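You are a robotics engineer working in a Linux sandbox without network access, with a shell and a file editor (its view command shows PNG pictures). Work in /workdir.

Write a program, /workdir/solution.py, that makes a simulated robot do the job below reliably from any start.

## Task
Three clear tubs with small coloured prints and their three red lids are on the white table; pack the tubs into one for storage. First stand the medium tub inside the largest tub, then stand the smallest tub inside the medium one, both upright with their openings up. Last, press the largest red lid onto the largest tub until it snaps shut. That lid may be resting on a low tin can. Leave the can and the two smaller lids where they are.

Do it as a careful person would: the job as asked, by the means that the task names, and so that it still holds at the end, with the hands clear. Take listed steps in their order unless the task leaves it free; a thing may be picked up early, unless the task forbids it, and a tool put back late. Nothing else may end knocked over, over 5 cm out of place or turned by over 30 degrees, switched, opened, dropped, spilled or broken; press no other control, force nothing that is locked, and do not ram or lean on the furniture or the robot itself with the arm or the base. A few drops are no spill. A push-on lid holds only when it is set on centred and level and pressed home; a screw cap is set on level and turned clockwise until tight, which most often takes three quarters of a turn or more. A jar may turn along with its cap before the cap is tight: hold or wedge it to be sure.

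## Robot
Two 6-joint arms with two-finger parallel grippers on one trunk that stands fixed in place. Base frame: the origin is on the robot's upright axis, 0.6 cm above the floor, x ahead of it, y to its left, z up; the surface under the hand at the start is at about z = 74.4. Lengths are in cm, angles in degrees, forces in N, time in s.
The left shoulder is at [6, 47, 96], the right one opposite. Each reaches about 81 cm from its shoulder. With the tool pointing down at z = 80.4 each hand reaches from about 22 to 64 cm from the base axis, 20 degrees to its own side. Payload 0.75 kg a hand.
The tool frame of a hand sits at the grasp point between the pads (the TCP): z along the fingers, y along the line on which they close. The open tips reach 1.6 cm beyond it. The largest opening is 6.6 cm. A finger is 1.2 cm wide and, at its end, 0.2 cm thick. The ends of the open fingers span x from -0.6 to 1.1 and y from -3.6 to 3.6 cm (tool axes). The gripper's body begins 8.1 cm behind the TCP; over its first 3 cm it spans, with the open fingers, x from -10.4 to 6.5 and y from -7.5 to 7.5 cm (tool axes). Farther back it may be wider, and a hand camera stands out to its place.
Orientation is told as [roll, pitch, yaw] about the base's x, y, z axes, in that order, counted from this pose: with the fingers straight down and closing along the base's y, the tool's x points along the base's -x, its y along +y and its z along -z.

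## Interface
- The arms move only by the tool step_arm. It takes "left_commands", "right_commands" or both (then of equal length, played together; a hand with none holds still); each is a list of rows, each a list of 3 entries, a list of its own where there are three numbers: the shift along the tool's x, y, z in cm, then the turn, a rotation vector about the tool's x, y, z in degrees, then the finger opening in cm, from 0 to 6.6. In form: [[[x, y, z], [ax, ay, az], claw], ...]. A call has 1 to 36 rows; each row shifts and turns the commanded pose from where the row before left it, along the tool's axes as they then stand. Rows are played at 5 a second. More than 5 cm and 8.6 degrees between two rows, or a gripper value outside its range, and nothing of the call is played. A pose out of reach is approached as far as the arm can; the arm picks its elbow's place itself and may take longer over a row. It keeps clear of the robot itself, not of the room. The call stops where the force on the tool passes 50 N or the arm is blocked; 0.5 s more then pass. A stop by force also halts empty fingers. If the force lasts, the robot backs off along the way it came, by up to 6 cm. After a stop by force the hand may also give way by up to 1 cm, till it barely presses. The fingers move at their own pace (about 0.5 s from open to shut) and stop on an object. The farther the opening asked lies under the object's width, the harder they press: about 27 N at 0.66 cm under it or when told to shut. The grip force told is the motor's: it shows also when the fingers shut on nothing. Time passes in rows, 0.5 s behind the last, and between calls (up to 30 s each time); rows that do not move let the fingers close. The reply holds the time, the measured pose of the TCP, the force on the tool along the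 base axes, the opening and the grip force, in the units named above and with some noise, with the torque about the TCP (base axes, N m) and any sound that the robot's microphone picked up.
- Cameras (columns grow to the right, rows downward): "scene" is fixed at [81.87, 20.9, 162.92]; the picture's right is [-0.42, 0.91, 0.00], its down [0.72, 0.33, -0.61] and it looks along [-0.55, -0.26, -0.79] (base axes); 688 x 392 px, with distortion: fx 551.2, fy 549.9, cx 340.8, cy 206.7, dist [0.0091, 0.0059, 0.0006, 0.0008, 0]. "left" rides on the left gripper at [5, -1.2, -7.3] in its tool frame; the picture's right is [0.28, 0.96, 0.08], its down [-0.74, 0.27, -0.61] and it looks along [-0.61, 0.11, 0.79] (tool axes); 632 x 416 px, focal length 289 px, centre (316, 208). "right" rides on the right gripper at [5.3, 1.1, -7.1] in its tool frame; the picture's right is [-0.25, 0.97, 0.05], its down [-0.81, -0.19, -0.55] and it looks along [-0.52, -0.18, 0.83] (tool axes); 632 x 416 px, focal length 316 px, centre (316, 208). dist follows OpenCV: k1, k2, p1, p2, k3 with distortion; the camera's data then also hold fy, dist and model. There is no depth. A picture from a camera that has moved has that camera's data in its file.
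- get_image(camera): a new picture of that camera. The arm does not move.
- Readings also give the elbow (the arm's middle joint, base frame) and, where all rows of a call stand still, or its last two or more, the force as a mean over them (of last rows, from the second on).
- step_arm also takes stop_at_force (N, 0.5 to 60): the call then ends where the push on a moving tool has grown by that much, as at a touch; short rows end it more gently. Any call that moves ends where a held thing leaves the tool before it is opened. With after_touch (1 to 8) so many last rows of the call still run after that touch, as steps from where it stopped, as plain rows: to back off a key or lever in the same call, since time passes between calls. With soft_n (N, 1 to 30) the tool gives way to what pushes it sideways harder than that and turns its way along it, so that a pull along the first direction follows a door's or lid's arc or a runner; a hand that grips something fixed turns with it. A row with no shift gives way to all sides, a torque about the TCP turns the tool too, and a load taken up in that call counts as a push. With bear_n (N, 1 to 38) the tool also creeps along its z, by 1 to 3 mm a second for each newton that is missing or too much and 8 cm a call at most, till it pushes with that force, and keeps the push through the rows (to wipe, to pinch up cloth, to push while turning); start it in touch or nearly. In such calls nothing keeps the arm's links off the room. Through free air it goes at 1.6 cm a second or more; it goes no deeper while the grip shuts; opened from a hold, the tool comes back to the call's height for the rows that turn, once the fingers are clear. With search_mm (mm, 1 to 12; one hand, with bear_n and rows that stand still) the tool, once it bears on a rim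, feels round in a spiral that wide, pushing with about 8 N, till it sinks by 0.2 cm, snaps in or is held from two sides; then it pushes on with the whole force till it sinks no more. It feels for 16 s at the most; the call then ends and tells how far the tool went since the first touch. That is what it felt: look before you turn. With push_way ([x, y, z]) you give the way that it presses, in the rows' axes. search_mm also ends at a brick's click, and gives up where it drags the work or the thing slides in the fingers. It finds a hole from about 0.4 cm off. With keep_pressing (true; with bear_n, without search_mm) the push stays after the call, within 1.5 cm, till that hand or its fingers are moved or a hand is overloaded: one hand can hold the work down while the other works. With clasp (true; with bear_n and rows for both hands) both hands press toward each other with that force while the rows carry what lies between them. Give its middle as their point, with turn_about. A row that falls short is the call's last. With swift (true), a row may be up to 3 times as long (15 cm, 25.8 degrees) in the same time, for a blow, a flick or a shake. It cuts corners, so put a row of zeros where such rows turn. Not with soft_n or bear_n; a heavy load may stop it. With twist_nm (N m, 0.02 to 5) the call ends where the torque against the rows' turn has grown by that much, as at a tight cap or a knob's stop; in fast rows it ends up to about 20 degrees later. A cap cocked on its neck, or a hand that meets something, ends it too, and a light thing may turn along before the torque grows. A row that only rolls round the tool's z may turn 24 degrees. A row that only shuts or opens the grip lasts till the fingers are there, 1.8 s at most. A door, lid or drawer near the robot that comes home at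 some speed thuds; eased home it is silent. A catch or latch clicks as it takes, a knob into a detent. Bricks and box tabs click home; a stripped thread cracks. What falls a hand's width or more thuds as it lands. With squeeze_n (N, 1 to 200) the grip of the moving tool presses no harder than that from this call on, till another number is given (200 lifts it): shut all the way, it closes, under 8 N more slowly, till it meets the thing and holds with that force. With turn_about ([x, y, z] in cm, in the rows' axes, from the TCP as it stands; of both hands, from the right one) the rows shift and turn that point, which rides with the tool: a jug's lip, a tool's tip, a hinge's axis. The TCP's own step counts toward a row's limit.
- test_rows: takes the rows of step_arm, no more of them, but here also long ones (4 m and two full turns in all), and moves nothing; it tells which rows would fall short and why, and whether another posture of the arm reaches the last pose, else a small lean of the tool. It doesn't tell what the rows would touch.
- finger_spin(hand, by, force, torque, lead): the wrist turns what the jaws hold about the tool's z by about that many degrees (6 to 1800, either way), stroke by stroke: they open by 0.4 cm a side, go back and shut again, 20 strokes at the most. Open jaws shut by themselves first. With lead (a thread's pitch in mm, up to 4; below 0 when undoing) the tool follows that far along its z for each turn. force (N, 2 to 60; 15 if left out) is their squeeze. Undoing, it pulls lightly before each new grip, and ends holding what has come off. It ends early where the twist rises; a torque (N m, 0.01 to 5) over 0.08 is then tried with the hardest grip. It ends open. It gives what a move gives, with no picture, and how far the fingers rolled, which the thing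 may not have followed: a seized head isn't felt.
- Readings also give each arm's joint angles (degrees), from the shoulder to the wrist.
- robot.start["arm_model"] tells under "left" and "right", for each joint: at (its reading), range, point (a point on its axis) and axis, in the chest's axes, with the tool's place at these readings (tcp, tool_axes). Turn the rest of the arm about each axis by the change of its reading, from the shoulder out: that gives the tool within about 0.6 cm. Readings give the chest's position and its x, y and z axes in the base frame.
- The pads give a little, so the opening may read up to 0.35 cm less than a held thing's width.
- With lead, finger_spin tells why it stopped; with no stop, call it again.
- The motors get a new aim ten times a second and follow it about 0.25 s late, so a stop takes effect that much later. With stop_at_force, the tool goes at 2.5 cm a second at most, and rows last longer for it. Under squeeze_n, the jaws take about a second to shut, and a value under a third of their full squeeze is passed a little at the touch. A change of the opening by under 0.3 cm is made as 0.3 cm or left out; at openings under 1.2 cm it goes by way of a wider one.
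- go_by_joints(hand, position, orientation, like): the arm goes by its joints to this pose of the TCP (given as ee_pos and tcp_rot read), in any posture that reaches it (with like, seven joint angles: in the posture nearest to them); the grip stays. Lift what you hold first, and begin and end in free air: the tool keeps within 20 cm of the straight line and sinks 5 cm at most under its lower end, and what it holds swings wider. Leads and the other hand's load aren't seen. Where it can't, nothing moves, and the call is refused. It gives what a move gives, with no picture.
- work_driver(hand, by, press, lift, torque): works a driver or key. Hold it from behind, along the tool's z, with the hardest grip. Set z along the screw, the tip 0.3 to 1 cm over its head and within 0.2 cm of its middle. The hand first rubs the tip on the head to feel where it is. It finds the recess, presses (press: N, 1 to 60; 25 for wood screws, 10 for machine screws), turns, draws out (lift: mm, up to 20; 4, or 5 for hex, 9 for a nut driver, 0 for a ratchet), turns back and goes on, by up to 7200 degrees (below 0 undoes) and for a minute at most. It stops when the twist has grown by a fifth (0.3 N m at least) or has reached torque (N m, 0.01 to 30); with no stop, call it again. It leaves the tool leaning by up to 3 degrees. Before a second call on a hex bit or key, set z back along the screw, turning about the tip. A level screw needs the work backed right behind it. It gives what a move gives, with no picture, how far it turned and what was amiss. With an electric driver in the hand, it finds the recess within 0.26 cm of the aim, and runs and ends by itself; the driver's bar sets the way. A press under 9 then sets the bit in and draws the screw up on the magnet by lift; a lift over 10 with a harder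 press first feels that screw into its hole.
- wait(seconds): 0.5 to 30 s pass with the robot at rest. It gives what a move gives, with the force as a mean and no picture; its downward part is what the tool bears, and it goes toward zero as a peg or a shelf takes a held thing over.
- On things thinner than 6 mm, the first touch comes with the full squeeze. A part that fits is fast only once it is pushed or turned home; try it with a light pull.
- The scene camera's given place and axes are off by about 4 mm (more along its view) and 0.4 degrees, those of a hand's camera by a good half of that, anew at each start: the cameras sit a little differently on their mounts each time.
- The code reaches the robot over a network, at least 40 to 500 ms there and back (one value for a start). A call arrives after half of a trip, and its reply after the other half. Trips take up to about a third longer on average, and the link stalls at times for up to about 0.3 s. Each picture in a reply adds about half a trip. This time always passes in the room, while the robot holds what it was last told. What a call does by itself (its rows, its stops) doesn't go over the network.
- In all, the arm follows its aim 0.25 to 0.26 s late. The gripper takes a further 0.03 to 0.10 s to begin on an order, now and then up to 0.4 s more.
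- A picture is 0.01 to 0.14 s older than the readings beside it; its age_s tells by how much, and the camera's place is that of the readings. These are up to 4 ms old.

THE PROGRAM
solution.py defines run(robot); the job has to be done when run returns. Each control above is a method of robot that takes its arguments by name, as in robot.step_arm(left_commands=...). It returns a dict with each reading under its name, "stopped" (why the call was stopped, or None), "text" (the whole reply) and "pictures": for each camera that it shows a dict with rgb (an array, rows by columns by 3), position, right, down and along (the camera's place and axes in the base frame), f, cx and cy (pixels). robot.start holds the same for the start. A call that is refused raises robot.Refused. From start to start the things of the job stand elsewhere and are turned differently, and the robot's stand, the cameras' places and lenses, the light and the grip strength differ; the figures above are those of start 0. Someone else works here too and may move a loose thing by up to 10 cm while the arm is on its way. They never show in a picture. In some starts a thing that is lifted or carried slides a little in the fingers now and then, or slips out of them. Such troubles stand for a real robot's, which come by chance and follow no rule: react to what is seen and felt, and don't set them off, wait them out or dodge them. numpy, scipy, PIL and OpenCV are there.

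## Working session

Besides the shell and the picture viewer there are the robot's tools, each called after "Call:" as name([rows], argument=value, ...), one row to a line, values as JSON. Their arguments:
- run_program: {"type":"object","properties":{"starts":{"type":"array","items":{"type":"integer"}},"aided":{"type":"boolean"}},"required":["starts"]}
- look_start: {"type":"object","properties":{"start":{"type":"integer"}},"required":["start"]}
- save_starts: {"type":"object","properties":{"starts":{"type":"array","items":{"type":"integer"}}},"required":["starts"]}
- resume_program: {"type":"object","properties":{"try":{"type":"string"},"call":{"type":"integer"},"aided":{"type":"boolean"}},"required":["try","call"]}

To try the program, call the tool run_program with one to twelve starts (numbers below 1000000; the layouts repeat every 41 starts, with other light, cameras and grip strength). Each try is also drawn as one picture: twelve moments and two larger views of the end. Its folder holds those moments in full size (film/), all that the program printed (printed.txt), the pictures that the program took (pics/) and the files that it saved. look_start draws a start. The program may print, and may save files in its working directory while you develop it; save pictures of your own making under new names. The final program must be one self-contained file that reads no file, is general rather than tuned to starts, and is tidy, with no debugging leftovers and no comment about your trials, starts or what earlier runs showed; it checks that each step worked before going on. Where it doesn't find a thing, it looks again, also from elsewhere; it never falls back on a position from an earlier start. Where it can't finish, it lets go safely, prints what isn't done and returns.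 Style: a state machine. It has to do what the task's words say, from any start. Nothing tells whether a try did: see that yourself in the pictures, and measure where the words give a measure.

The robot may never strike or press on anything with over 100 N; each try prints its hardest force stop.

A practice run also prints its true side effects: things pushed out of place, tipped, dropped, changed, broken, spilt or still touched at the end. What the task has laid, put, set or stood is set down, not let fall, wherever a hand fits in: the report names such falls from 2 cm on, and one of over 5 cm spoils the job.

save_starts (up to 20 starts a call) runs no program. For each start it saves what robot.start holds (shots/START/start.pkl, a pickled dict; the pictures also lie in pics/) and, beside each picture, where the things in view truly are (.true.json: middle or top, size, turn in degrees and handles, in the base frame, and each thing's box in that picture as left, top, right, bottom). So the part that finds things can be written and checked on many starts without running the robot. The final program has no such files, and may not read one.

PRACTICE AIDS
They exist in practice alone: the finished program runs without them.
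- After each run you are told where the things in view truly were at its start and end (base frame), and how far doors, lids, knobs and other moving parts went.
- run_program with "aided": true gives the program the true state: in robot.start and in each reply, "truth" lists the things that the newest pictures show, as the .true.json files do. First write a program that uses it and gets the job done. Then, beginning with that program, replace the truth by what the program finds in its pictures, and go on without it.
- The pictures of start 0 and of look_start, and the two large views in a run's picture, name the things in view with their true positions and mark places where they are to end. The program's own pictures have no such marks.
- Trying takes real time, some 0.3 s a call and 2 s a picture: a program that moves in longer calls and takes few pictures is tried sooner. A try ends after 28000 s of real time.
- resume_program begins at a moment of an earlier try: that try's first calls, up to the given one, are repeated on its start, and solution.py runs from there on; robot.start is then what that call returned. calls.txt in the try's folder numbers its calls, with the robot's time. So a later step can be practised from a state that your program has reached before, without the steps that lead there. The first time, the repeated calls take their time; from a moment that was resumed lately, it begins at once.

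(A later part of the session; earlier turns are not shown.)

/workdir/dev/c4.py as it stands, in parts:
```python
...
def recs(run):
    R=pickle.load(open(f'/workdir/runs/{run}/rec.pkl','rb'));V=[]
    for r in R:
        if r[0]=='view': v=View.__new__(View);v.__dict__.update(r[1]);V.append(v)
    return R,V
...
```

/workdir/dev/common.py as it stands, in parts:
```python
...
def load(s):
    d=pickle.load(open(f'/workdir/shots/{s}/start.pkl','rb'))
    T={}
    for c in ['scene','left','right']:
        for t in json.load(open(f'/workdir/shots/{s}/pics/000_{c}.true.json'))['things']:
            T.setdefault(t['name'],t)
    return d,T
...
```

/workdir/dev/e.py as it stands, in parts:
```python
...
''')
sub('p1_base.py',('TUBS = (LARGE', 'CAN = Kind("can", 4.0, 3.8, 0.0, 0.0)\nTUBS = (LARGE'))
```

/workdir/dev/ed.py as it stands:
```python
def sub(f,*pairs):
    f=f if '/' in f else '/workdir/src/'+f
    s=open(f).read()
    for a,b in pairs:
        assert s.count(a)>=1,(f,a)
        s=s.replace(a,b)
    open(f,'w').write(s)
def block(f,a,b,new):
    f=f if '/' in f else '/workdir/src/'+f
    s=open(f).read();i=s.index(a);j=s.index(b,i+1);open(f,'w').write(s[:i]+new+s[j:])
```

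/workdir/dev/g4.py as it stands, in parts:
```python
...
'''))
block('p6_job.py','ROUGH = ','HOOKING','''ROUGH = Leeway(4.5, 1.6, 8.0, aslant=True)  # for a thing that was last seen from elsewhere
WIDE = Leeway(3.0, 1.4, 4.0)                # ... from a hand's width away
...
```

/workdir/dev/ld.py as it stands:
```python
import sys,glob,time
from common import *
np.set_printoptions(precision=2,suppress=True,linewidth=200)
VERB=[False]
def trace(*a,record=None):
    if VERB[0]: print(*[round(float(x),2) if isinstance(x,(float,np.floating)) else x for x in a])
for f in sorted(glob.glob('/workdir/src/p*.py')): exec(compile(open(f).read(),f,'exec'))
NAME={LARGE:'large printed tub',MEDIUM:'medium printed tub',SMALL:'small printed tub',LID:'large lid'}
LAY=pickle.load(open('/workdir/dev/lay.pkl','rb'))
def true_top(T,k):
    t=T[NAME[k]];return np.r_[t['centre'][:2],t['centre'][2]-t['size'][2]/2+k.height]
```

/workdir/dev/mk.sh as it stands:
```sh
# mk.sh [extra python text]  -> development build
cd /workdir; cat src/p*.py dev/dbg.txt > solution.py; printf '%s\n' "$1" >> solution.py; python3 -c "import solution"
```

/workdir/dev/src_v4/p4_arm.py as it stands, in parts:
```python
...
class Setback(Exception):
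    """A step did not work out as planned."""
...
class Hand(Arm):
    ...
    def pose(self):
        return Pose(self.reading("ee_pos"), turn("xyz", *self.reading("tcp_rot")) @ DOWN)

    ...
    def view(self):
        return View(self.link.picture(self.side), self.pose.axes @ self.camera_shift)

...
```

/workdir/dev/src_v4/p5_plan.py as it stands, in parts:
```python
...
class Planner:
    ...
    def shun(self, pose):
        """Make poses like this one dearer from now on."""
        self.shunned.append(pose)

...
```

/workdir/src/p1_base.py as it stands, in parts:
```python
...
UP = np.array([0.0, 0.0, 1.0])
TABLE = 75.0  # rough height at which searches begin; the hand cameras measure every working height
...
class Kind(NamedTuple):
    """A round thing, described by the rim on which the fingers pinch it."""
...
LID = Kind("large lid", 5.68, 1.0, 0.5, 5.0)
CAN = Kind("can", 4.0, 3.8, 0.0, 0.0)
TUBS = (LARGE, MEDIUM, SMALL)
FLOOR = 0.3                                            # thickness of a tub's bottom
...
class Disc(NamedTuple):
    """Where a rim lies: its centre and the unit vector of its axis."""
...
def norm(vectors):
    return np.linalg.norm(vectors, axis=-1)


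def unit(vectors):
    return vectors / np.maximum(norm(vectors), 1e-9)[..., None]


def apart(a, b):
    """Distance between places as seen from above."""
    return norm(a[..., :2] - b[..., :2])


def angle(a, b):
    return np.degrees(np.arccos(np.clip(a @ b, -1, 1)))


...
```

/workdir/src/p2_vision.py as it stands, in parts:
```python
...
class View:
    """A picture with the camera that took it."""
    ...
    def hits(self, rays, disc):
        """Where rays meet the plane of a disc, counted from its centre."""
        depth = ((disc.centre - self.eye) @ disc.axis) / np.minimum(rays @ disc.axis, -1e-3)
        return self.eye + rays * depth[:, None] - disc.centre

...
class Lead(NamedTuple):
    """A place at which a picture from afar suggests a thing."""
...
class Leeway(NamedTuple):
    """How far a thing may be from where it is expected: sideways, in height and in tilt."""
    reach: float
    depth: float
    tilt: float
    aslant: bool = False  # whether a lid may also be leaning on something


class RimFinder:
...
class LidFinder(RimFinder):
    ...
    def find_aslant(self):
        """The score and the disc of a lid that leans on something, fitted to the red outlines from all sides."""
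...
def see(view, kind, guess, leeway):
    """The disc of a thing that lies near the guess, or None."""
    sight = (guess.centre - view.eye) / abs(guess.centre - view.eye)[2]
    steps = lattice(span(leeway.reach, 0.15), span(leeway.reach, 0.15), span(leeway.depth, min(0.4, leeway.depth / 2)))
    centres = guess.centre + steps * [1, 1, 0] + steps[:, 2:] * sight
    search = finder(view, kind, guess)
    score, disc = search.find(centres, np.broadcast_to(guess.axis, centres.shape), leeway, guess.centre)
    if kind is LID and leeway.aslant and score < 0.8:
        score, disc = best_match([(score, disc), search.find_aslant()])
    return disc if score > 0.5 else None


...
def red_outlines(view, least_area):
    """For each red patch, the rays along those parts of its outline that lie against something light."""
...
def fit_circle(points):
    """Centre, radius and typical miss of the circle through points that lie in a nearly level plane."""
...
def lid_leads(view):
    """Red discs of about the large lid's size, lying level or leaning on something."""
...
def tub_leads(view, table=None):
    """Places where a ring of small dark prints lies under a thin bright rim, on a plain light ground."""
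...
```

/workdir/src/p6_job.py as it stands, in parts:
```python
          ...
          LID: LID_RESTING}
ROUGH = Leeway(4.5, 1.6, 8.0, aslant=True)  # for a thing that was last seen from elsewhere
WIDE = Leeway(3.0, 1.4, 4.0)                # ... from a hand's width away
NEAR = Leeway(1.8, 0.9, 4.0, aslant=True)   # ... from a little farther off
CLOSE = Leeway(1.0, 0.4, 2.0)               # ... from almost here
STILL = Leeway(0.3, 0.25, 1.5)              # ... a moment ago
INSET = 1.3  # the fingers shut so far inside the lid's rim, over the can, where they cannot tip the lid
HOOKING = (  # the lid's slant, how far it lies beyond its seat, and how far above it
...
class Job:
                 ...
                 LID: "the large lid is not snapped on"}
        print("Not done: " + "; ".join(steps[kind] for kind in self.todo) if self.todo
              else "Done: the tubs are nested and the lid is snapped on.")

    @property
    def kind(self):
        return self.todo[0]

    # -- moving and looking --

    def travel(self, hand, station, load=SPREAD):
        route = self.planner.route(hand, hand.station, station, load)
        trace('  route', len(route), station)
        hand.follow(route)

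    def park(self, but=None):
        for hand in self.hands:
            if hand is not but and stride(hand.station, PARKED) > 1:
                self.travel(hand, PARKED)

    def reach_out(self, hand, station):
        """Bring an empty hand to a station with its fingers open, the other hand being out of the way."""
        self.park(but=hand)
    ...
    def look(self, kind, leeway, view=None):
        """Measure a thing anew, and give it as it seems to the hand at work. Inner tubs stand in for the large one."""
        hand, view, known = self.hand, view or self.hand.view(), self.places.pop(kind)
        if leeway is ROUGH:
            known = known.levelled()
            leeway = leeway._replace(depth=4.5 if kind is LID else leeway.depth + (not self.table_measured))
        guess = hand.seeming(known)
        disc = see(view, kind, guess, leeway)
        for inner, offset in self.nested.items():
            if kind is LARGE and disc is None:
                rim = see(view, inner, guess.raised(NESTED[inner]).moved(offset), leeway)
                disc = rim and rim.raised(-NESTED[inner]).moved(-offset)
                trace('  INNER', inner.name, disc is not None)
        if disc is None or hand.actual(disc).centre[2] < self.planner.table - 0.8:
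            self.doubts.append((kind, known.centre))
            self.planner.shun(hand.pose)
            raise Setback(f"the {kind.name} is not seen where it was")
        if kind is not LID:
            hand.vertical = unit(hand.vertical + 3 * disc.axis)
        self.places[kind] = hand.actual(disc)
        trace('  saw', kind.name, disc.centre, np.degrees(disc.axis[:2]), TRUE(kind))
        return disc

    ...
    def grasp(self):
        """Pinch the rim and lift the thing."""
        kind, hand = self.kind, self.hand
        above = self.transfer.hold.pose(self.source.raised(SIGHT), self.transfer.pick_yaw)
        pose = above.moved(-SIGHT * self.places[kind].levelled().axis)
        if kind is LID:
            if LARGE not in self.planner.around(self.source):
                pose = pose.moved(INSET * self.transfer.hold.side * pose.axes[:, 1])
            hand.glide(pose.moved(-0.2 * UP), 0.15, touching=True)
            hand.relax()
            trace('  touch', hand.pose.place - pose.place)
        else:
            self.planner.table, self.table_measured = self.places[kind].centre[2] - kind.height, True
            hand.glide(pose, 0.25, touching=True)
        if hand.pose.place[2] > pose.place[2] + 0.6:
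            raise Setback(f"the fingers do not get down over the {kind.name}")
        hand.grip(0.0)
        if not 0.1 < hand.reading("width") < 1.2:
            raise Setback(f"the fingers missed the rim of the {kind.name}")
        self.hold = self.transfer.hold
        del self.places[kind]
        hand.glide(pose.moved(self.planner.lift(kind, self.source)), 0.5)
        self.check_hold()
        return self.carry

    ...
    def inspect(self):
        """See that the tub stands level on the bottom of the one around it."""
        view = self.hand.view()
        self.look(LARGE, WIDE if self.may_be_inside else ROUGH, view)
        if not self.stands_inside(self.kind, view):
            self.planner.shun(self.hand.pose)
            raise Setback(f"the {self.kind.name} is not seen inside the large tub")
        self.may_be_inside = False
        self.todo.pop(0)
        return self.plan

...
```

```bash
cd /workdir/dev; cat > ll2.py <<'EOF'
from c4 import *
def meas(view):
    level = Disc((TABLE + 3.5) * UP)
    for rays in red_outlines(view, 150):
        centre, radius, miss = fit_circle(view.hits(rays, level))
        centre += level.centre
        facing = view.hits(rays, Disc(centre, unit(view.eye - centre)))
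        yield centre, 1.6 - 0.9 * abs(radius - 6.35) - 1.5 * miss, norm(facing[:, None] - facing).max(), angle(unit(view.eye-centre),UP)
if sys.argv[1]=='s':
    A=[];B=[]
    for s in range(120):
        d,T=load(s); t=T.get('large lid') or load(s%41)[1].get('large lid')
        if not t: continue
        for c,sc,L,a in meas(View(d['pictures']['scene'])):
            (A if apart(c,np.array(t['centre']))<4 else B).append((L,sc,s))
    A=np.array(A);B=np.array(B)
    print('true',np.percentile(A[:,0],[0,5,10,25,50,75,95,100]).round(1))
    print('false',B[np.argsort(-B[:,0])][:25].round(1).tolist())
else:
    R,V=recs('038_start135')
    for n in range(52,98):
        for c,sc,L,a in meas(V[n]):
            if sc>0.7 or L>11: print(n,c[:2].round(),'level %.2f len %.1f ang %.0f err %.0f'%(sc,L,a,apart(c,np.array([57.3,4.5,79]))))
EOF
cd ..; sh dev/mk.sh 'PATIENCE=18'; cd dev; python3 ll2.py s; python3 ll2.py r
```

```text
true [ 7.6 11.7 11.8 12.  12.1 12.2 12.4 12.5]
false [[12.1, 1.2, 80.0], [9.9, 0.4, 73.0], [9.9, 0.4, 46.0], [9.9, 0.4, 100.0], [9.9, 0.4, 47.0], [9.9, 0.4, 98.0], [9.9, 0.3, 5.0], [9.9, 0.4, 83.0], [9.9, 0.3, 2.0], [9.9, 0.3, 34.0], [9.9, 0.3, 70.0], [9.9, 0.5, 72.0], [9.9, 0.3, 57.0], [9.8, 0.3, 21.0], [9.8, 0.3, 37.0], [9.8, 0.3, 63.0], [9.8, 0.3, 28.0], [9.8, 0.4, 87.0], [9.8, 0.3, 67.0], [9.8, 0.3, 18.0], [9.8, 0.3, 97.0], [9.8, 0.3, 78.0], [9.8, 0.3, 79.0], [9.8, 0.4, 14.0], [9.8, 0.3, 59.0]]
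52 [57.  6.] level -0.70 len 12.1 ang 45 err 2
54 [60.  6.] level -1.54 len 12.8 ang 49 err 3
54 [ 74. -17.] level 0.90 len 5.8 ang 54 err 27
55 [57.  6.] level -0.71 len 12.1 ang 45 err 2
56 [61.  7.] level -3.57 len 12.8 ang 58 err 5
56 [ 74. -18.] level 1.06 len 5.0 ang 59 err 28
57 [57.  6.] level -0.71 len 12.1 ang 45 err 2
58 [61.  7.] level -3.56 len 12.8 ang 58 err 5
58 [ 74. -18.] level 0.96 len 5.1 ang 59 err 28
61 [71. -1.] level 0.87 len 3.8 ang 54 err 15
61 [60.  6.] level -1.53 len 12.8 ang 49 err 3
61 [ 74. -17.] level 0.84 len 6.1 ang 54 err 27
62 [57.  6.] level -0.71 len 12.1 ang 45 err 2
63 [61.  7.] level -3.57 len 12.8 ang 58 err 5
63 [ 74. -18.] level 0.97 len 5.1 ang 59 err 28
65 [60.  6.] level -1.47 len 12.7 ang 49 err 3
65 [ 74. -17.] level 0.74 len 6.4 ang 54 err 27
66 [ 78. -20.] level 0.70 len 10.0 ang 65 err 32
66 [65. -2.] level -5.21 len 17.0 ang 58 err 10
67 [57.  6.] level -0.71 len 12.1 ang 45 err 2
68 [ 78. -20.] level 0.90 len 10.0 ang 65 err 32
68 [65. -2.] level -5.27 len 17.0 ang 58 err 10
69 [70.  3.] level -0.66 len 11.2 ang 58 err 13
70 [60.  6.] level -1.51 len 12.7 ang 49 err 3
70 [ 74. -17.] level 0.85 len 6.0 ang 54 err 27
72 [ 58. 115.] level 0.86 len 6.8 ang 63 err 111
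73 [57.  6.] level -0.71 len 12.1 ang 45 err 2
74 [ 58. 115.] level 0.81 len 6.8 ang 63 err 111
76 [69.  3.] level -0.48 len 11.3 ang 57 err 12
79 [ 78. -20.] level 0.82 len 9.9 ang 65 err 32
79 [65. -2.] level -5.23 len 17.1 ang 58 err 10
82 [60.  6.] level -1.52 len 12.8 ang 49 err 3
82 [ 74. -17.] level 0.83 len 6.1 ang 54 err 27
86 [61.  7.] level -3.50 len 12.8 ang 58 err 5
86 [ 74. -18.] level 0.89 len 5.2 ang 59 err 28
```

```bash
cd /workdir/dev; python3 - <<'EOF'
from ed import *
block('../src/p2_vision.py','def lid_leads(view):','def tub_leads(view, table=None):','''def lid_leads(view):
    """Red patches that curve like the large lid when it lies level, or are as long as it is at any slant."""
    level = Disc((TABLE + 3.5) * UP)
    for rays in red_outlines(view, 150):
        centre, radius, miss = fit_circle(view.hits(rays, level))
        centre += level.centre
        facing = view.hits(rays, Disc(centre, unit(view.eye - centre)))
        length = norm(facing[:, None] - facing).max()
        yield Lead(max(1.6 - 0.9 * abs(radius - 6.35) - 1.5 * miss, 1.2 - 0.45 * abs(length - 12.2)), LID, centre)


''')
EOF
cat ed.py; grep -n "def lid_leads" -A16 ../src/p2_vision.py; cat ../src/p5_plan.py
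```

```text
def sub(f,*pairs):
    f=f if '/' in f else '/workdir/src/'+f
    s=open(f).read()
    for a,b in pairs:
        assert s.count(a)>=1,(f,a)
        s=s.replace(a,b)
    open(f,'w').write(s)
def block(f,a,b,new):
    f=f if '/' in f else '/workdir/src/'+f
    s=open(f).read();i=s.index(a);j=s.index(b,i+1);open(f,'w').write(s[:i]+new+s[j:])
297:def lid_leads(view):
298-    """Red patches that curve like the large lid when it lies level, or are as long as it is at any slant."""
299-    level = Disc((TABLE + 3.5) * UP)
300-    for rays in red_outlines(view, 150):
301-        centre, radius, miss = fit_circle(view.hits(rays, level))
302-        centre += level.centre
303-        facing = view.hits(rays, Disc(centre, unit(view.eye - centre)))
304-        length = norm(facing[:, None] - facing).max()
305-        yield Lead(max(1.6 - 0.9 * abs(radius - 6.35) - 1.5 * miss, 1.2 - 0.45 * abs(length - 12.2)), LID, centre)
306-
307-
308-def tub_leads(view, table=None):
309-    """Places where a ring of small dark prints lies under a thin bright rim, on a plain light ground."""
310-    smooth, ground = blur(view.rgb, 0.9), cv2.medianBlur(view.rgb, 15).astype(np.float32)
311-    white = np.median(ground[ground.mean(2) >= np.percentile(ground.mean(2), 60)], 0)
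312-    tone = (ground / white).mean(2)
313-    plain = ((tone > 0.42) & (np.ptp(ground / white, axis=2) < 0.2 * tone)).astype(np.float32)
# ------------------------------------------------------------------------------------------------
# Planning
# ------------------------------------------------------------------------------------------------

CRUISE = 9.5      # height above the table at which a carried thing's foot clears the tubs
SIGHT = 2.5       # from how far above its working pose the hand takes the deciding look
SLANT = 9.0       # of the lid while its far edge is hooked over the rim
STANDOFF = 10.0   # from how far back along the fingers a thing is looked at
SPREAD = np.array([[0.3, 2, 0.3, 1.3], [0.3, -2, 0.3, 1.3], [0.3, 2.5, -3, 2.3], [0.3, -2.5, -3, 2.3]])  # open fingers


def fingertip(lean):
    """The lowest point between the fingertips, in tool axes, when the tool leans so far about its y."""
    return np.array([0.27 + 0.47 * np.clip(lean / 10, -1, 1), 0, 1.6])


class Hold(NamedTuple):
    """A way to hold a thing: the hand, its lean, and the thing's disc in tool axes."""
    hand: Hand
    lean: float
    disc: Disc

    @classmethod
    def at(cls, hand, lean, offset, bite):
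        """The fingertips lie so far below the rim's plane, and the centre lies offset along the tool's y."""
        axis = UP @ turn("zy", 0, -lean) @ DOWN
        return cls(hand, lean, Disc(fingertip(lean) + [0, offset, 0], axis).raised(bite))

    def pose(self, disc, yaw):
        """The tool's pose, for one yaw or many, when the held thing lies at this disc."""
        level = turn("zy", 0, -self.lean) @ DOWN
        axes = swing(UP, disc.axis) @ turn("zy", yaw, 0) @ swing(level @ self.disc.axis, UP) @ level
        return Pose(disc.centre - axes @ self.disc.centre, axes)

    @property
    def side(self):
        """The sign of the tool's y on which the held thing's centre lies."""
        return np.sign(self.disc.centre[1])

    @property
    def pinch(self):
        """The point of the rim that is between the fingers, in tool axes."""
        tip = fingertip(self.lean)
        return tip + self.disc.axis * ((self.disc.centre - tip) @ self.disc.axis)

    def inward(self, pose):
        """The level direction from the fingers to the held thing's centre."""
        return self.side * unit(pose.axes[..., 1] * [1, 1, 0])

    def aside(self, pose, distance):
        """The pose shifted toward the held thing's side, which bares what lay under that thing to the camera."""
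        into_view = max(0.3 + self.lean / 120, 0) * unit(pose.axes[..., 0] * [1, 1, 0])
        return pose.moved(distance * (self.inward(pose) + into_view))

    def viewing(self, pose, standoff):
        """The pose drawn back so that the camera has in sight what would be held at that pose."""
        return pose.moved(standoff * pose.axes @ [0.4, 0.08 * self.disc.centre[1], -1])

    def slanted(self, pose, slant):
        """The pose raised by tipping the held thing about its far edge."""
        hinge = self.pinch + 2 * (self.disc.centre - self.pinch)
        tip = Rot.from_rotvec(slant * unit(np.cross(self.disc.axis, hinge - self.pinch)), degrees=True).as_matrix()
        return Pose(pose.place + pose.axes @ (hinge - tip @ hinge), pose.axes @ tip)

    def berth(self, kind, pose, rims):
        """The shift from a pose at which the tub and the outer finger have room in the rims, as low as may be."""
        rise = np.arange(0, 5, 0.25)[:, None]
        finger = np.r_[[0.75, 0.7, 1.6] + rise * [0.2, 0.42, -1], [-0.22, 0.7, 1.6] + rise * [-0.36, 0.42, -1]]
        goal, shifts = pose.to_base(self.disc), lattice(span(0.8, 0.1), span(0.8, 0.1), np.arange(0.5, 1.25, 0.1))
        points = pose.place + (finger * [1, -self.side, 1]) @ pose.axes.T + shifts[:, None]
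        room = np.min([np.minimum(
            np.where((points - disc.centre) @ disc.axis < 0.1, outer.radius - 0.15 - apart(points, disc.centre), 9).min(1),
            outer.radius - kind.radius - 0.3 - apart(goal.centre + shifts, disc.centre)) for outer, disc in rims.items()], 0)
        best = (np.minimum(room, 0.2) + 0.05 * room - 0.12 * shifts[:, 2]).argmax()
        trace('  berth', shifts[best], room[best])
        return shifts[best]

    def balls(self, kind):
        size = max(kind.height / 2, 1.5)
        ring = self.disc.raised(-kind.height / 2).centre + spokes(6, self.disc.axis) * (kind.radius + 0.7 - size)
        return np.c_[ring, np.full(6, size)]


class Transfer(NamedTuple):
    """How a thing gets from where it lies to a goal."""
    cost: float
    hold: Hold
    pick_yaw: float
    place_yaw: float
    source: Disc
    goal: Disc


def peek(kind):
    """How far aside a held thing has to be for the large tub to be seen past it."""
    return kind.radius + 3.5


class Planner:
    """Chooses holds, poses and ways by their reach and their distance from everything else."""
    LEANS = (0, 10, -10, 18, -18, 25, -25, 31, -31, -37, -43, -49, -54, -59)
    YAWS = np.arange(0.0, 360, 10)

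    def __init__(self, hands, room, places):
        self.hands, self.room, self.places = hands, room, places
        self.table = TABLE
        self.shunned = []

    def shun(self, pose):
        """Make poses like this one dearer from now on."""
        self.shunned.append(pose)

    def hover(self, kind, disc):
        """The shift from a disc straight up to a thing's carrying height."""
        return max(self.table + CRUISE + kind.height - disc.centre[2], 2.5) * UP

    def lift(self, kind, disc):
        """The shift that takes a thing up from a disc, and away from the platform if that is close."""
        away = (disc.centre - np.clip(disc.centre, *Room.PLATFORM)) * [1, 1, 0]
        return self.hover(kind, disc) + unit(away) * max(kind.radius + 4 - norm(away), 0)

    def cost(self, hand, stations, load=SPREAD, handled=()):
        """What speaks against each station; the handled things are meant to be close to the fingers."""
        joints = hand.joints_at(stations)
        margin = joint_margin(joints)
        points, radii = hand.balls_at(joints, load)
        cost = self.room.crowding(points, radii) + shortfall(margin, 20, 16) + np.where(margin < 3, np.inf, 0)
        spare = REACH - norm(stations[:, 1:3])
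        headroom = (points[..., 2] - radii)[:, 3:len(HAND_BALLS)].min(1) - self.table
        cost += shortfall(spare, 3.5, 2.0) + shortfall(headroom, 2.5, 1.0) + np.where(np.minimum(spare, headroom) < 0.3, np.inf, 0)
        tool = slice(0, len(HAND_BALLS) + len(load))
        cost += shortfall((apart(points, hand.shoulder) - radii)[:, tool].min(1), 12, 2)
        for kind, disc in self.places.items():
            some = slice(3, len(HAND_BALLS)) if kind in handled else tool
            beside = np.maximum(apart(points[:, some], disc.centre) - kind.radius - 0.4, 0)
            above = np.maximum(points[:, some, 2] - disc.centre[2], 0)
            cost += shortfall((np.hypot(beside, above) - radii[some]).min(1), 2, 0.8)
        return cost

    def pose_cost(self, hand, poses, load=SPREAD, handled=()):
        """For each yaw, the cost of the worst of these poses."""
        cost = np.max([self.cost(hand, hand.station_of(pose), load, handled) for pose in poses], 0)
        for other in self.shunned:
            alike = np.einsum("nij,ij->n", poses[0].axes, other.axes) > 2.3
            cost += 0.8 * alike * (apart(poses[0].place, other.place) < 12)
        return cost + 0.2 * (hand.station_of(poses[0])[:, 5] / 160) ** 2

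    def transfers(self, kind, source, goal, onto_tub):
        """Ways to pinch a thing at the source and set it down at the goal, the best first."""
        options = []
        for hand in self.hands:
            if max(apart(hand.shoulder, disc.centre) for disc in (source, goal)) > 76:
                continue
            for lean, side in lattice(self.LEANS, (1, -1)):
                hold = Hold.at(hand, lean, side * kind.radius, kind.bite)
                load, handled = hold.balls(kind), (kind, LARGE)
                pick, place = hold.pose(source, self.YAWS), hold.pose(goal, self.YAWS)
                above = place.moved(self.hover(kind, goal))
                picking = np.maximum(
                    self.pose_cost(hand, [pick.moved(self.lift(kind, source))], load, (kind,)),
                    self.pose_cost(hand, [pick, hold.viewing(pick, STANDOFF)], SPREAD, self.around(source)))
                placing = np.maximum(
                    self.pose_cost(hand, [place, above, hold.aside(above, peek(kind) * onto_tub),
                                          hold.slanted(place, SLANT * (kind is LID and onto_tub))], load, handled),
                    self.pose_cost(hand, [hold.viewing(place, STANDOFF * onto_tub)], SPREAD, handled))
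                swivel = abs(hand.station_of(pick)[:, None, 5] - hand.station_of(place)[:, 5])
                blindness = shortfall(hand.share_in_view(hold.disc, kind.radius + 0.3), 0.85, 0.2 if kind is LID else 0.4)
                total = picking[:, None] + placing + swivel / 600 + blindness + (lean / (20 if lean > 0 else 32)) ** 2
                i, j = np.unravel_index(total.argmin(), total.shape)
                options.append(Transfer(total[i, j], hold, self.YAWS[i], self.YAWS[j], source, goal))
        return sorted((o for o in options if np.isfinite(o.cost)), key=lambda o: o.cost)

    def around(self, disc):
        """The things that lie in, on or around the one at this disc."""
        return [kind for kind, other in self.places.items() if apart(other.centre, disc.centre) < LARGE.radius]

    def relays(self, kind, source, goal, taken):
        """Ways to a free spot on the table from which the goal can be served, costed for both legs."""
        spots = self.room.free_spots(kind.radius, taken)
        first, second = (min(self.hands, key=lambda h: apart(h.shoulder, disc.centre)) for disc in (source, goal))
        strain = np.maximum(abs(apart(spots, first.shoulder) - 42), abs(apart(spots, second.shoulder) - 42))
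        strain += 3 * self.room.crowding(spots[:, None] + 10 * UP, 10)
        options = []
        for _ in range(min(4, len(spots))):
            spot = Disc(np.r_[spots[strain.argmin(), :2], self.table + kind.height])
            strain[apart(spots, spot.centre) < 7] += 99
            for onward in self.transfers(kind, spot, goal, True)[:1]:
                options += [o._replace(cost=o.cost + onward.cost + 3) for o in self.transfers(kind, source, spot, False)]
        return options

    def pointings(self, disc):
        """Holds and yaws with which shut fingers point at a disc's centre, the best first."""
        options = []
        for hand in self.hands:
            for lean in (0, 6, 12, 18, 24, 30, 36):
                hold = Hold.at(hand, lean, 0, 0)
                pose = hold.pose(disc, self.YAWS)
                cost = self.pose_cost(hand, [pose, hold.viewing(pose, STANDOFF)], SPREAD, self.around(disc)) + (lean / 24) ** 2
                options.append((cost.min(), hold, self.YAWS[cost.argmin()]))
        return [option[1:] for option in sorted(options, key=lambda o: o[0]) if np.isfinite(option[0])]

    def route(self, hand, start, end, load=SPREAD):
        """Stations that lead from start to end: directly, or by a swing that is higher or nearer to the shoulder."""
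        routes = [[end]]
        for rise, out in lattice((0, 5, 10, 16, 22), (0, 1, 22, 30, 38, 46, 54)):
            legs = np.array([start, start, end, end])
            legs[:, 2] = max(start[2], end[2]) + rise
            legs[1:3, 1] = (start[1], end[1])[out] if out < 2 else out
            legs[:, 1] = np.minimum(legs[:, 1], np.sqrt(max(58 ** 2 - legs[0, 2] ** 2, 1)))
            routes += [[*legs[1:3], end], [*legs, end]]

        def dearness(stations):
            path = sweep([start, *stations])
            cost = self.cost(hand, path[1:], load)
            return cost.max() + 0.1 * cost.sum() + 0.02 * len(path)

        return min(routes, key=dearness)
```

```bash
cd /workdir; cat runs/038_start132/printed.txt; grep -n "SETBACK\|touch\|option\|saw large lid" runs/038_start132/trace.txt | cut -c1-220 | tail -32
```

```text
grasp: the left arm stopped in row 6 (left hand): the held thing left the tool; the commanded pose is now the measured one
carry: the left arm stopped in row 12 (left hand): the held thing left the tool; the commanded pose is now the measured one
approach: the large lid lies otherwise than planned for
grasp: the fingers do not get down over the large lid
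grasp: the left arm stopped in row 8 (left hand): the held thing left the tool; the commanded pose is now the measured one
approach: the large lid lies otherwise than planned for
Done: the tubs are nested and the lid is snapped on.
311:SETBACK grasp the left arm stopped in row 6 (left hand): the held thing left the tool; the commanded pose is now the measured one
322:  option left 2.09 18 [0.59 5.68 1.12] [ 27.89  55.72   3.68   0.   -18.     2.11] [59.88 58.15 83.38]
363:  saw large lid [57.77 80.99 80.31] [1.01 0.06] | true [57.7, 81.2] 80.4 tilt 0
368:  saw large lid [57.8  81.07 80.45] [1.05 0.13] | true [57.7, 81.2] 80.4 tilt 0
373:  saw large lid [57.85 81.13 80.46] [1.05 0.37] | true [57.7, 81.2] 80.4 tilt 0
376:  touch [ 0.05 -0.07  0.01]
388:SETBACK carry the left arm stopped in row 12 (left hand): the held thing left the tool; the commanded pose is now the measured one
409:  option left 2.71 -18 [-0.05  5.68  1.12] [  24.91   53.28    3.52   -0.     18.   -144.91] [59.9  58.16 83.39]
446:  saw large lid [64.72 72.47 76.94] [ 0.65 -0.14] | true [65.0, 72.4] 76.9 tilt 0
447:SETBACK approach the large lid lies otherwise than planned for
450:  option left 2.21 -25 [0.01 5.68 1.15] [  23.87   54.36    0.38    0.     25.   -153.87] [60.28 58.28 83.57]
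488:  saw large lid [64.76 72.46 76.95] [-0.43  0.35] | true [65.0, 72.4] 76.9 tilt 0
493:  saw large lid [64.84 72.34 76.85] [ 0.44 -0.02] | true [65.0, 72.4] 76.9 tilt 0
498:  saw large lid [64.93 72.3  76.78] [ 0.87 -0.54] | true [65.0, 72.4] 76.9 tilt 0
501:  touch [1.03 1.2  3.4 ]
502:SETBACK grasp the fingers do not get down over the large lid
507:  option left 2.8 -25 [0.01 5.68 1.15] [  24.47   53.62   -0.17    0.     25.   -154.47] [59.81 58.56 83.93]
545:  saw large lid [64.79 72.45 76.93] [0.17 0.08] | true [65.0, 72.4] 76.9 tilt 0
550:  saw large lid [64.83 72.35 76.85] [ 0.36 -0.33] | true [65.0, 72.4] 76.9 tilt 0
555:  saw large lid [64.96 72.3  76.8 ] [ 0.89 -0.64] | true [65.0, 72.4] 76.9 tilt 0
558:  touch [0.09 0.22 0.09]
561:SETBACK grasp the left arm stopped in row 8 (left hand): the held thing left the tool; the commanded pose is now the measured one
572:  option left 2.09 -25 [0.01 5.68 1.15] [  23.83   55.55    2.57    0.     25.   -163.83] [59.78 58.57 83.91]
608:  saw large lid [64.74 71.88 76.98] [ 0.19 -1.44] | true [65.0, 71.8] 76.9 tilt 0
609:SETBACK approach the large lid lies otherwise than planned for
612:  option left 2.88 -25 [0.01 5.68 1.15] [  24.43   53.26    0.17    0.     25.   -154.43] [59.77 58.6  83.9 ]
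649:  saw large lid [64.77 71.87 76.91] [0.43 0.27] | true [65.0, 71.8] 76.9 tilt 0
654:  saw large lid [64.81 71.78 76.82] [ 0.45 -0.1 ] | true [65.0, 71.8] 76.9 tilt 0
659:  saw large lid [64.92 71.65 76.83] [ 1.2  -0.73] | true [65.0, 71.8] 76.9 tilt 0
662:  touch [0.1  0.15 0.03]
726:  saw large lid [59.55 58.57 83.46] [ 2.04 -0.39] | true [59.6, 58.6] 83.4 tilt 0
731:  saw large lid [59.47 58.51 83.45] [ 0.5  -0.55] | true [59.6, 58.6] 83.4 tilt 0
```

```bash
cd /workdir; cat src/p4_arm.py; cat dev/mk.sh
```

```text
# ------------------------------------------------------------------------------------------------
# The arms
# ------------------------------------------------------------------------------------------------

UPPER_ARM, FOREARM, WRIST, ELBOW_OFFSET = 30.6, 30.0, 19.98, 11.3
DOWN = np.diag([-1.0, 1.0, -1.0])  # tool axes at zero roll, pitch and yaw
FLANGE = turn("zy", 0, -90) @ DOWN
JOINT_RANGE = np.array([[-170, -70, -10, -110, 16, -169], [170, 67, 165, 110, 122, 169]])  # a little inside the stops
REACH = 60.2  # of the wrist from the shoulder, with the elbow still slightly bent
COMPLIANCE = np.array([0.33, 0.33, 0.2, 0.45, 0.45, 0.45])  # degrees per N m
FINGERS_OPEN, SQUEEZE = 6.6, 18.0
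HAND_BALLS = np.array([  # x, y, z in tool axes, and radius
    [0.3, 0, 0.5, 1.3], [0.3, 0, -2, 2.4], [0, 0, -5.5, 3.8], [0, 5.5, -9.8, 2.5], [0, -5.5, -9.8, 2.5],
    [-7.6, 0, -10, 3.2], [-3, 0, -11.5, 3.5], [4, 0, -9.7, 2.8], [0, 0, -15, 4], [0, 0, -20, 4]])


class Setback(Exception):
    """A step did not work out as planned."""


class Arm:
    """Kinematics of one arm.

    A station gives a pose as the wrist's bearing, distance and height from the shoulder, the tool's roll and
    pitch, and its yaw against that bearing. Straight lines between stations keep a held thing level.
    """

    def __init__(self, shoulder):
        self.shoulder = shoulder

    def station_of(self, pose):
        x, y, z = np.moveaxis(pose.backed(WRIST).place - self.shoulder, -1, 0)
        roll, pitch, yaw = Rot.from_matrix(pose.axes @ DOWN).as_euler("xyz", degrees=True).T
        bearing = np.degrees(np.arctan2(y, x))
        return np.stack([bearing, np.hypot(x, y), z, roll, pitch, wrap(yaw - bearing)], -1)

    def station_for(self, pose):
        """The station of a pose, the tool being tipped about its grasp point if the wrist cannot get so far."""
        wrist = pose.backed(WRIST).place
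        for _ in range(20):
            wrist = self.shoulder + unit(wrist - self.shoulder) * min(norm(wrist - self.shoulder), REACH)
            wrist = pose.place + WRIST * unit(wrist - pose.place)
        if angle(pose.axes[:, 2], unit(pose.place - wrist)) > 12:
            raise Setback("a pose is out of reach")
        return self.station_of(Pose(pose.place, swing(pose.axes[:, 2], unit(pose.place - wrist)) @ pose.axes))

    @staticmethod
    def joints_at(station):
        bearing, out, up, roll, pitch, yaw = station.T
        reach, rise = np.hypot(out, up), np.degrees(np.arctan2(up, out))
        upper, fore = (rise + side * np.degrees(np.arccos(np.clip((a * a + reach ** 2 - b * b) / (2 * a * reach), -1, 1)))
                       for side, a, b in ((1, UPPER_ARM, FOREARM), (-1, FOREARM, UPPER_ARM)))
        wrist = Rot.from_matrix(turn("zy", 0, fore) @ turn("xyz", roll, pitch, yaw) @ DOWN @ FLANGE.T)
        arm = np.stack([bearing, 90 - ELBOW_OFFSET - upper, upper - fore + ELBOW_OFFSET], -1)
        return np.concatenate([arm, wrist.as_euler("XYX", degrees=True)], -1)

    def elbow_at(self, joints):
        return self.shoulder + UPPER_ARM * turn("ZY", joints[..., 0], joints[..., 1] + ELBOW_OFFSET - 90)[..., 0]

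    def pose_at(self, joints):
        fore = turn("ZY", joints[..., 0], joints[..., 1] + joints[..., 2] - 90)
        axes = fore @ turn("XYX", *joints.T[3:]) @ FLANGE
        return Pose(self.elbow_at(joints) + FOREARM * fore[..., 0] + WRIST * axes[..., 2], axes)

    def balls_at(self, joints, load):
        """Balls that cover the hand, its load (balls in tool axes) and the arm's links, for rows of joints."""
        pose, elbow, balls = self.pose_at(joints), self.elbow_at(joints), np.r_[HAND_BALLS, load]
        links = [elbow + (end - elbow) * share for end, shares in (
            (pose.backed(WRIST).place, np.arange(0, 1, 0.15)), (self.shoulder, (0.2, 0.4))) for share in shares]
        points = np.concatenate([pose.place[:, None] + balls[:, :3] @ pose.axes.swapaxes(1, 2), np.stack(links, 1)], 1)
        return points, np.r_[balls[:, 3], np.full(len(links), 3.5)]


def joint_margin(joints):
    return np.minimum(joints - JOINT_RANGE[0], JOINT_RANGE[1] - joints).min(-1)


def stride(a, b):
    """How many rows a straight move between two stations takes at full pace."""
    bearing, out, up, roll, pitch, yaw = b - a
    shift = norm([np.radians(bearing) * (max(a[1], b[1]) + 5), out, up])
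    return max(shift / 2.5, norm([roll, pitch]) / 4, abs(yaw) / 7, abs(yaw + bearing) / 7)


def sweep(stations, pace=1.0):
    """The stations of every row on the way through the given ones, the first included."""
    legs = [np.linspace(a, b, int(stride(a, b) / pace) + 2)[1:] for a, b in zip(stations, stations[1:])]
    return np.concatenate([[stations[0]], *legs])


class Link:
    """The robot, with its latest readings."""

    def __init__(self, robot):
        self.robot = robot
        self.reply = robot.start
        self.snapped = False  # whether a snap has been heard

    def call(self, control, **arguments):
        self.reply = getattr(self.robot, control)(**arguments)
        self.snapped |= "snap" in self.reply["text"]
        return self.reply

    def picture(self, camera):
        return self.robot.get_image(camera=camera)["pictures"][camera]


class Hand(Arm):
    """One arm in motion. Its soft joints trail their command, so each is led by the lag that it has shown."""

    def __init__(self, link, side):
        start = link.robot.start
        super().__init__(np.add(start["chest position"], start["arm_model"][side]["point"][1]))
        self.link, self.side = link, side
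        self.first_view, self.first_pose = View(start["pictures"][side]), self.pose
        self.camera_shift = camera_shift(self.first_view, self.first_pose)
        self.vertical = UP  # as it seems to the camera: the hand's true axes are some degrees off their readings
        self.opening = FINGERS_OPEN
        self.sag = np.array([0, -1.6, -0.48, 0, 0, 0])                  # the part of each joint's lag that is steady
        self.friction = np.array([0.15, 1.34, 0.42, 0.14, 0.18, 0.15])  # and the part that goes with its way
        self.command = self.joints
        self.anchored = False  # whether the command is known exactly

    def reading(self, name):
        return np.array(self.link.reply[f"{self.side}_{name}"], float)

    @property
    def pose(self):
        return Pose(self.reading("ee_pos"), turn("xyz", *self.reading("tcp_rot")) @ DOWN)

    @property
    def station(self):
        return self.station_of(self.pose)

    @property
    def joints(self):
        return self.joints_at(self.station)

    def view(self):
        return View(self.link.picture(self.side), self.pose.axes @ self.camera_shift)

    def seeming(self, disc):
        """How a disc seems to lie to this hand's camera from where it is now."""
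        return Pose(self.pose.place, swing(UP, self.vertical)).to_base(disc.moved(-self.pose.place))

    def actual(self, disc):
        """How a disc lies that this hand's camera has just seen."""
        return Pose(self.pose.place, swing(self.vertical, UP)).to_base(disc.moved(-self.pose.place))

    def share_in_view(self, disc, radius):
        """How much of a ring, given in tool axes, lies within the camera's picture."""
        ring = self.first_pose.to_base(disc)
        whole = np.ones(self.first_view.rgb.shape[:2], np.float32)
        return self.first_view.read(whole, ring.centre + radius * spokes(60, ring.axis)).mean()

    def anchor(self):
        """Rise a little by an absolute move, after which the commanded pose is known exactly."""
        pose = self.pose.moved(2 * UP)
        try:
            self.link.call("go_by_joints", hand=self.side, position=pose.place.tolist(),
                           orientation=self.reading("tcp_rot").tolist(), like=self.reading("joint angles").tolist())
        except self.link.robot.Refused:
            pose = self.pose
        self.command, self.anchored = self.joints_at(self.station_of(pose)), True

    @staticmethod
    def lag_scale(joints):
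        """The shoulder's lag grows with the arm's overhang; the other joints' lags stay as they are."""
        overhang = (UPPER_ARM * np.sin(np.radians(joints[..., 1] + ELBOW_OFFSET))
                    + FOREARM * np.sin(np.radians(joints[..., 1] + joints[..., 2])))
        return np.where(np.arange(6) == 1, overhang[..., None] / 55, 1.0)

    def rows_through(self, commands, longest=4.5, widest=8.0):
        """Rows from the present command through the given ones, cut into pieces that the robot accepts."""
        chain = [self.command]
        for joints in commands:
            a, b = self.pose_at(chain[-1]), self.pose_at(joints)
            swivel = np.degrees(Rot.from_matrix(a.axes.T @ b.axes).magnitude())
            pieces = int(max(norm(b.place - a.place) / longest, swivel / widest)) + 1
            chain += list(np.linspace(chain[-1], joints, pieces + 1)[1:])
        places, axes = self.pose_at(np.array(chain))
        shifts = np.einsum("nij,ni->nj", axes[:-1], np.diff(places, axis=0))
        turns = Rot.from_matrix(axes[:-1].swapaxes(1, 2) @ axes[1:]).as_rotvec(degrees=True)
        return [[s.tolist(), t.tolist(), float(self.opening)] for s, t in zip(shifts.round(6), turns.round(6))]

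    def accepts(self, stations):
        """Whether the robot itself finds a way through these stations in reach and clear of its body."""
        rows = self.rows_through(self.joints_at(sweep([self.station, *stations], 4.0))[1:], 99, 180)
        try:
            return "short" not in self.link.robot.test_rows(**{f"{self.side}_commands": rows})["text"]
        except self.link.robot.Refused:
            return True

    def play(self, commands, **options):
        rows = self.rows_through(commands)
        for first in range(0, len(rows), 36):
            reply = self.link.call("step_arm", **options, **{f"{self.side}_commands": rows[first:first + 36]})
            if reply["stopped"]:
                self.command, self.anchored = self.joints, False
                raise Setback(f"the {self.side} arm {reply['stopped']}")
            if "out of reach" in reply["text"]:
                self.anchor()
                raise Setback(f"the {self.side} arm fell short of its way")
        self.command = commands[-1]

    def follow(self, stations, pace=1.0, touching=False):
        """Move through stations. Unless the hand may be touching something, the lags are learned anew."""
        path = self.joints_at(sweep([self.station, *stations], pace))
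        if joint_margin(path[-1]) < -5:
            raise Setback(f"a pose is beyond the {self.side} arm")
        way = np.clip(np.diff(path, axis=0) / 0.05, -1, 1)
        lead = (self.sag + way * self.friction) * self.lag_scale(path[1:])
        self.play([*(path[1:] + lead), path[-1] + lead[-1]])
        trace('  move', self.side, self.pose.place, 'err', self.pose.place - self.pose_at(path[-1]).place, 'lag', self.command - self.joints, 'way', way[-1].round(), 'F', self.reading('contact_force'), 'w', self.reading('width'), 'j4 %.0f' % path[-1, 2], record=('lag', path[-2], path[-1], self.command, self.joints, touching))
        if self.anchored and not touching:
            miss = np.clip(path[-1] - self.joints, -0.8, 0.8) * (abs(way[-1]) == 1)
            self.sag += 0.14 * miss
            self.friction += 0.04 * miss * way[-1]

    def glide(self, pose, pace=0.6, touching=False):
        self.follow([self.station_for(pose)], pace, touching)

    def settle(self, pose, tolerance, tries=4):
        """Go to a pose, and again until the readings are within the tolerance of it."""
        for _ in range(tries):
            self.glide(pose)
            if norm(self.pose.place - pose.place) < tolerance:
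                break

    def relax(self):
        """Command the pose that the arm is in, so that it no longer pushes."""
        self.play([self.joints + self.sag * self.lag_scale(self.joints)])

    def wriggle(self):
        """Roll to and fro about the fingers."""
        self.play([self.command + [0, 0, 0, 0, 0, roll] for roll in (6, -1, -7, 0, 7, 0, -6, 0)])

    def yielding(self, force):
        """How far the commands have to lie beyond the joints for the tool to push down with this force."""
        joints = self.joints
        levers = np.degrees(self.pose_at(joints - np.eye(6) / 2).place - self.pose_at(joints + np.eye(6) / 2).place)
        return COMPLIANCE * force * levers[:, 2] / 100

    def push_home(self):
        """Push down harder and harder until something snaps, gives way or the force is at its limit; then lift off."""
        rest, touch, per_newton = self.command, self.pose, self.yielding(1)
        try:
            for force in (6, 10, 14, 18, 22, 26, 32, 40):
                self.play([rest + force * per_newton] * 2)
                trace('  press', force, self.pose.place - touch.place, self.reading('contact_force'), self.link.snapped)
                if self.link.snapped or self.pose.place[2] < touch.place[2] - 2:
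                    break
        except Setback:
            self.anchor()
        else:
            self.play([(rest + self.command) / 2, rest])
        self.glide(touch.moved(2 * UP), 0.3)

    def seek(self):
        """Feel round in a spiral while pushing down, until what is under the fingers sinks in; then lift off."""
        self.anchored = False
        self.link.call("step_arm", bear_n=32, search_mm=8, push_way=(-UP @ self.pose.axes).tolist(),
                       **{f"{self.side}_commands": self.rows_through([self.command] * 5)})
        self.anchor()

    def grip(self, opening):
        self.opening = opening
        self.play([self.command] * 3, squeeze_n=SQUEEZE)
        trace('  grip', opening, self.pose.place, 'w', self.reading('width'), self.reading('gripper_force'))


# mk.sh [extra python text]  -> development build
cd /workdir; cat src/p*.py dev/dbg.txt > solution.py; printf '%s\n' "$1" >> solution.py; python3 -c "import solution"
```

```bash
cd /workdir/dev; python3 - <<'EOF'
from ed import *
sub('p1_base.py',('CAN = Kind("can", 4.0, 3.8, 0.0, 0.0)\n',''))
sub('p2_vision.py',('''    aslant: bool = False  # whether a lid may also be leaning on something
''','''    aslant: bool = False  # whether a lid may also be leaning on something
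    least: float = 0.5    # share of the outline that has to be borne out
'''),('''search.find_aslant()])
    return disc if score > 0.5 else None''','''search.find_aslant()])
    return disc if score > leeway.least else None'''),('''pinch)
    return disc if score > 0.5 else None''','''pinch)
    return disc if score > leeway.least else None'''))
block('p6_job.py','ROUGH = Leeway','INSET =','''ROUGH = Leeway(4.5, 1.6, 8.0, aslant=True)            # for a thing that was last seen from elsewhere
WIDE = Leeway(3.0, 1.4, 4.0)                          # ... from a hand's width away
NEAR = Leeway(1.8, 0.9, 4.0, aslant=True, least=0.4)  # ... from a little farther off
CLOSE = Leeway(1.0, 0.4, 2.0, least=0.35)             # ... from almost here
STILL = Leeway(0.3, 0.25, 1.5)                        # ... a moment ago
''')
sub('p6_job.py',('''    # -- moving and looking --
''','''    # -- moving and looking --

    def failure_here(self, reason):
        """A setback after which the next try should be made from another pose."""
        self.planner.shun(self.hand.pose)
        return Setback(reason)
'''),('''            self.planner.shun(hand.pose)
            raise Setback(f"the {kind.name} is not seen where it was")''','''            raise self.failure_here(f"the {kind.name} is not seen where it was")'''),
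('''            self.planner.shun(self.hand.pose)
            raise Setback(f"the {self.kind.name} is not seen inside''','''            raise self.failure_here(f"the {self.kind.name} is not seen inside'''),
('raise Setback(f"the fingers do not get down','raise self.failure_here(f"the fingers do not get down'),
('raise Setback(f"the fingers missed the rim','raise self.failure_here(f"the fingers missed the rim'))
EOF
cd ..; sh dev/mk.sh 'PATIENCE=20'; cat dev/dbg.txt; grep -n "STATE\|SETBACK" runs/038_start135/trace.txt | sed -n 15,40p; awk 'NR>=150 && NR<=200' runs/038_start135/calls.txt | cut -c1-140
```

```text
# ---- development layer ----
import pickle, traceback
np.set_printoptions(precision=2, suppress=True, linewidth=250)
_LOG, _REC, _T = [], [], {}
def trace(*a, record=None):
    _LOG.append(' '.join(str(round(float(x), 2) if isinstance(x, (float, np.floating)) else x) for x in a).replace('array', '').replace('np.float64', ''))
    if record: _REC.append(record)
def TRUE(kind):
    t = _T.get(kind.name.replace(' tub', ' printed tub'))
    return '' if t is None else f"| true {t['centre'][:2]} {t['centre'][2] - t['size'][2] / 2 + kind.height:.1f} tilt {t['tilt']}"
_see, _see_held = see, see_held
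def see(view, kind, guess, leeway, *a):
    d = _see(view, kind, guess, leeway, *a)
    _REC.append(('see', view.n, kind.name, tuple(guess), tuple(leeway), None, d and tuple(d), dict(_T)))
    return d
def see_held(view, kind, guess, pinch):
    d = _see_held(view, kind, guess, pinch)
    _REC.append(('see', view.n, kind.name, tuple(guess), None, pinch, d and tuple(d), dict(_T)))
    return d
_vinit = View.__init__
def _vi(s, picture, shift=0.0):
    _vinit(s, picture, shift); s.n = sum(r[0] == 'view' for r in _REC); _REC.append(('view', dict(s.__dict__))); _LOG.append(f'  view {s.n}')
View.__init__ = _vi
class _Proxy:
    def __init__(s, r): s.r = r; s.start = r.start; s.Refused = r.Refused; s.note(r.start)
    def note(s, x):
        for t in x.get('truth') or []: _T[t['name']] = t
        extra = [l for l in x['text'].split('\n') if not l.startswith(('left_', 'right_', 'chest', 'time', 'every row')) and 'joints allow' not in l]
        if extra and not x.get('pictures'): _LOG.append('  TEXT ' + ' / '.join(extra)[:300])
        return x
    def __getattr__(s, n): return lambda **k: s.note(getattr(s.r, n)(**k))
def run(robot):
    try: MAIN(_Proxy(robot))
    except Exception: _LOG.append(traceback.format_exc()); raise
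    finally: open('trace.txt', 'w').write('\n'.join(_LOG) + '\n'); pickle.dump(_REC, open('rec.pkl', 'wb'))
def MAIN(robot): Job(robot).run()
def mini(robot, side, opening=0):
    h = Hand.__new__(Hand); h.link = Link(robot); h.side = side; h.shoulder = np.array([6, 47 if side == "left" else -47, 96.]); h.camera_shift = np.zeros(3); h.opening = opening
    h.sag = np.array([0, -1.6, -0.48, 0, 0, 0]); h.friction = np.array([0.15, 1.34, 0.42, 0.14, 0.18, 0.15]); h.anchored = False; h.command = h.joints + (h.sag + h.friction * [0, 1, 0, 0, 0, 0]) * h.lag_scale(h.joints); return h
188:STATE plan 97.8
190:STATE scout 97.8
216:STATE approach 107.0
233:STATE grasp 114.8
241:STATE carry 121.9
254:STATE nest 125.4
293:STATE inspect 141.2
301:STATE plan 141.2
303:STATE scout 141.2
334:STATE approach 150.2
341:SETBACK approach the large lid lies otherwise than planned for
342:STATE recover 154.0
343:STATE plan 154.0
345:STATE scout 154.0
376:STATE approach 165.8
393:STATE grasp 174.8
402:STATE carry 183.9
405:SETBACK carry the left arm stopped in row 13 (left hand): the held thing left the tool; the commanded pose is now the measured one
406:STATE recover 188.1
409:STATE plan 192.7
410:STATE survey 192.7
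414:STATE search 199.3
424:STATE plan 213.2
425:SETBACK plan no hand can bring the large lid to the large tub
426:STATE recover 213.2
427:STATE plan 213.2
150 260.7 s step_arm
151 260.9 s get_image
152 267.9 s step_arm
153 268.1 s get_image
154 272.9 s step_arm
155 273.1 s get_image
156 277.2 s step_arm
157 282.6 s step_arm
158 282.8 s get_image
159 288.8 s step_arm
160 293.9 s step_arm
161 294.2 s get_image
162 300.5 s step_arm
163 304.1 s step_arm
164 304.3 s get_image
165 309.5 s step_arm
166 309.7 s get_image
167 314.4 s step_arm
168 314.6 s get_image
169 317.9 s step_arm
170 318.1 s get_image
171 321.1 s step_arm
172 326.2 s step_arm
173 326.4 s get_image
174 332.5 s step_arm
175 337.7 s step_arm
176 337.9 s get_image
177 344.4 s step_arm
178 344.6 s get_image
179 347.8 s step_arm
180 348.0 s get_image
181 350.5 s step_arm
182 350.8 s get_image
183 354.0 s step_arm
184 354.2 s get_image
185 359.1 s step_arm
186 359.3 s get_image
187 364.1 s step_arm
188 364.3 s get_image
189 371.0 s step_arm
190 371.2 s get_image
191 378.8 s step_arm
192 379.0 s get_image
193 386.8 s step_arm
194 387.0 s get_image
195 393.4 s step_arm
196 393.6 s get_image
197 397.8 s step_arm
198 403.0 s step_arm
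199 403.2 s get_image
200 409.2 s step_arm
```

```bash
cd /workdir; awk '$2>=183 && $2<=201' runs/038_start135/calls.txt; ls shots | sort -n | tail -3; ls runs/038_start135; grep -n "camera shift" runs/038_start135/trace.txt; grep -n "inside\|saw large tub" runs/038_start135/trace.txt | tail -8
```

```text
123 183.9 s step_arm
124 184.1 s get_image
125 188.1 s step_arm
126 189.1 s go_by_joints
127 190.4 s step_arm
128 192.7 s step_arm
129 199.3 s step_arm
130 199.5 s get_image
117
118
119
calls.txt
film
film.png
pics
printed.txt
rec.pkl
solution.py
trace.txt
2:camera shift [-0.03 -0.3  -0.12] 0.11
4:camera shift [-0.1   0.08  0.09] 0.15
328:  inside small tub (([ 0.3 , -0.65, -0.01]), (0.4785367816612663)) | true [61.4, 13.1] 80.0 tilt 0
333:  saw large tub [60.9  12.84 82.49] [-3.09 -1.02] | true [61.0, 13.8] 81.8 tilt 0
351:  saw large tub [61.25 13.26 82.57] [-1.85 -0.26] | true [61.0, 13.8] 81.8 tilt 0
356:  saw large tub [60.82 13.12 82.26] [-2.8  -0.13] | true [61.0, 13.8] 81.8 tilt 0
361:  saw large tub [60.73 12.98 82.26] [-2.44  0.22] | true [61.0, 13.8] 81.8 tilt 0
365:  inside medium tub (([ 0.  , -0.15, -0.06]), (0.5835925615467309)) | true [61.0, 13.6] 80.9 tilt 0
370:  inside small tub (([ 0.28, -0.65, -0.01]), (0.9952489673816677)) | true [61.4, 13.1] 80.0 tilt 0
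375:  saw large tub [60.91 12.85 82.5 ] [-3.2  -0.83] | true [61.0, 13.8] 81.8 tilt 0
```

Call:
save_starts(starts=[135])

```text
shots/135: start.pkl, pics/000_scene.true.json, pics/000_right.true.json, pics/000_left.true.json
```

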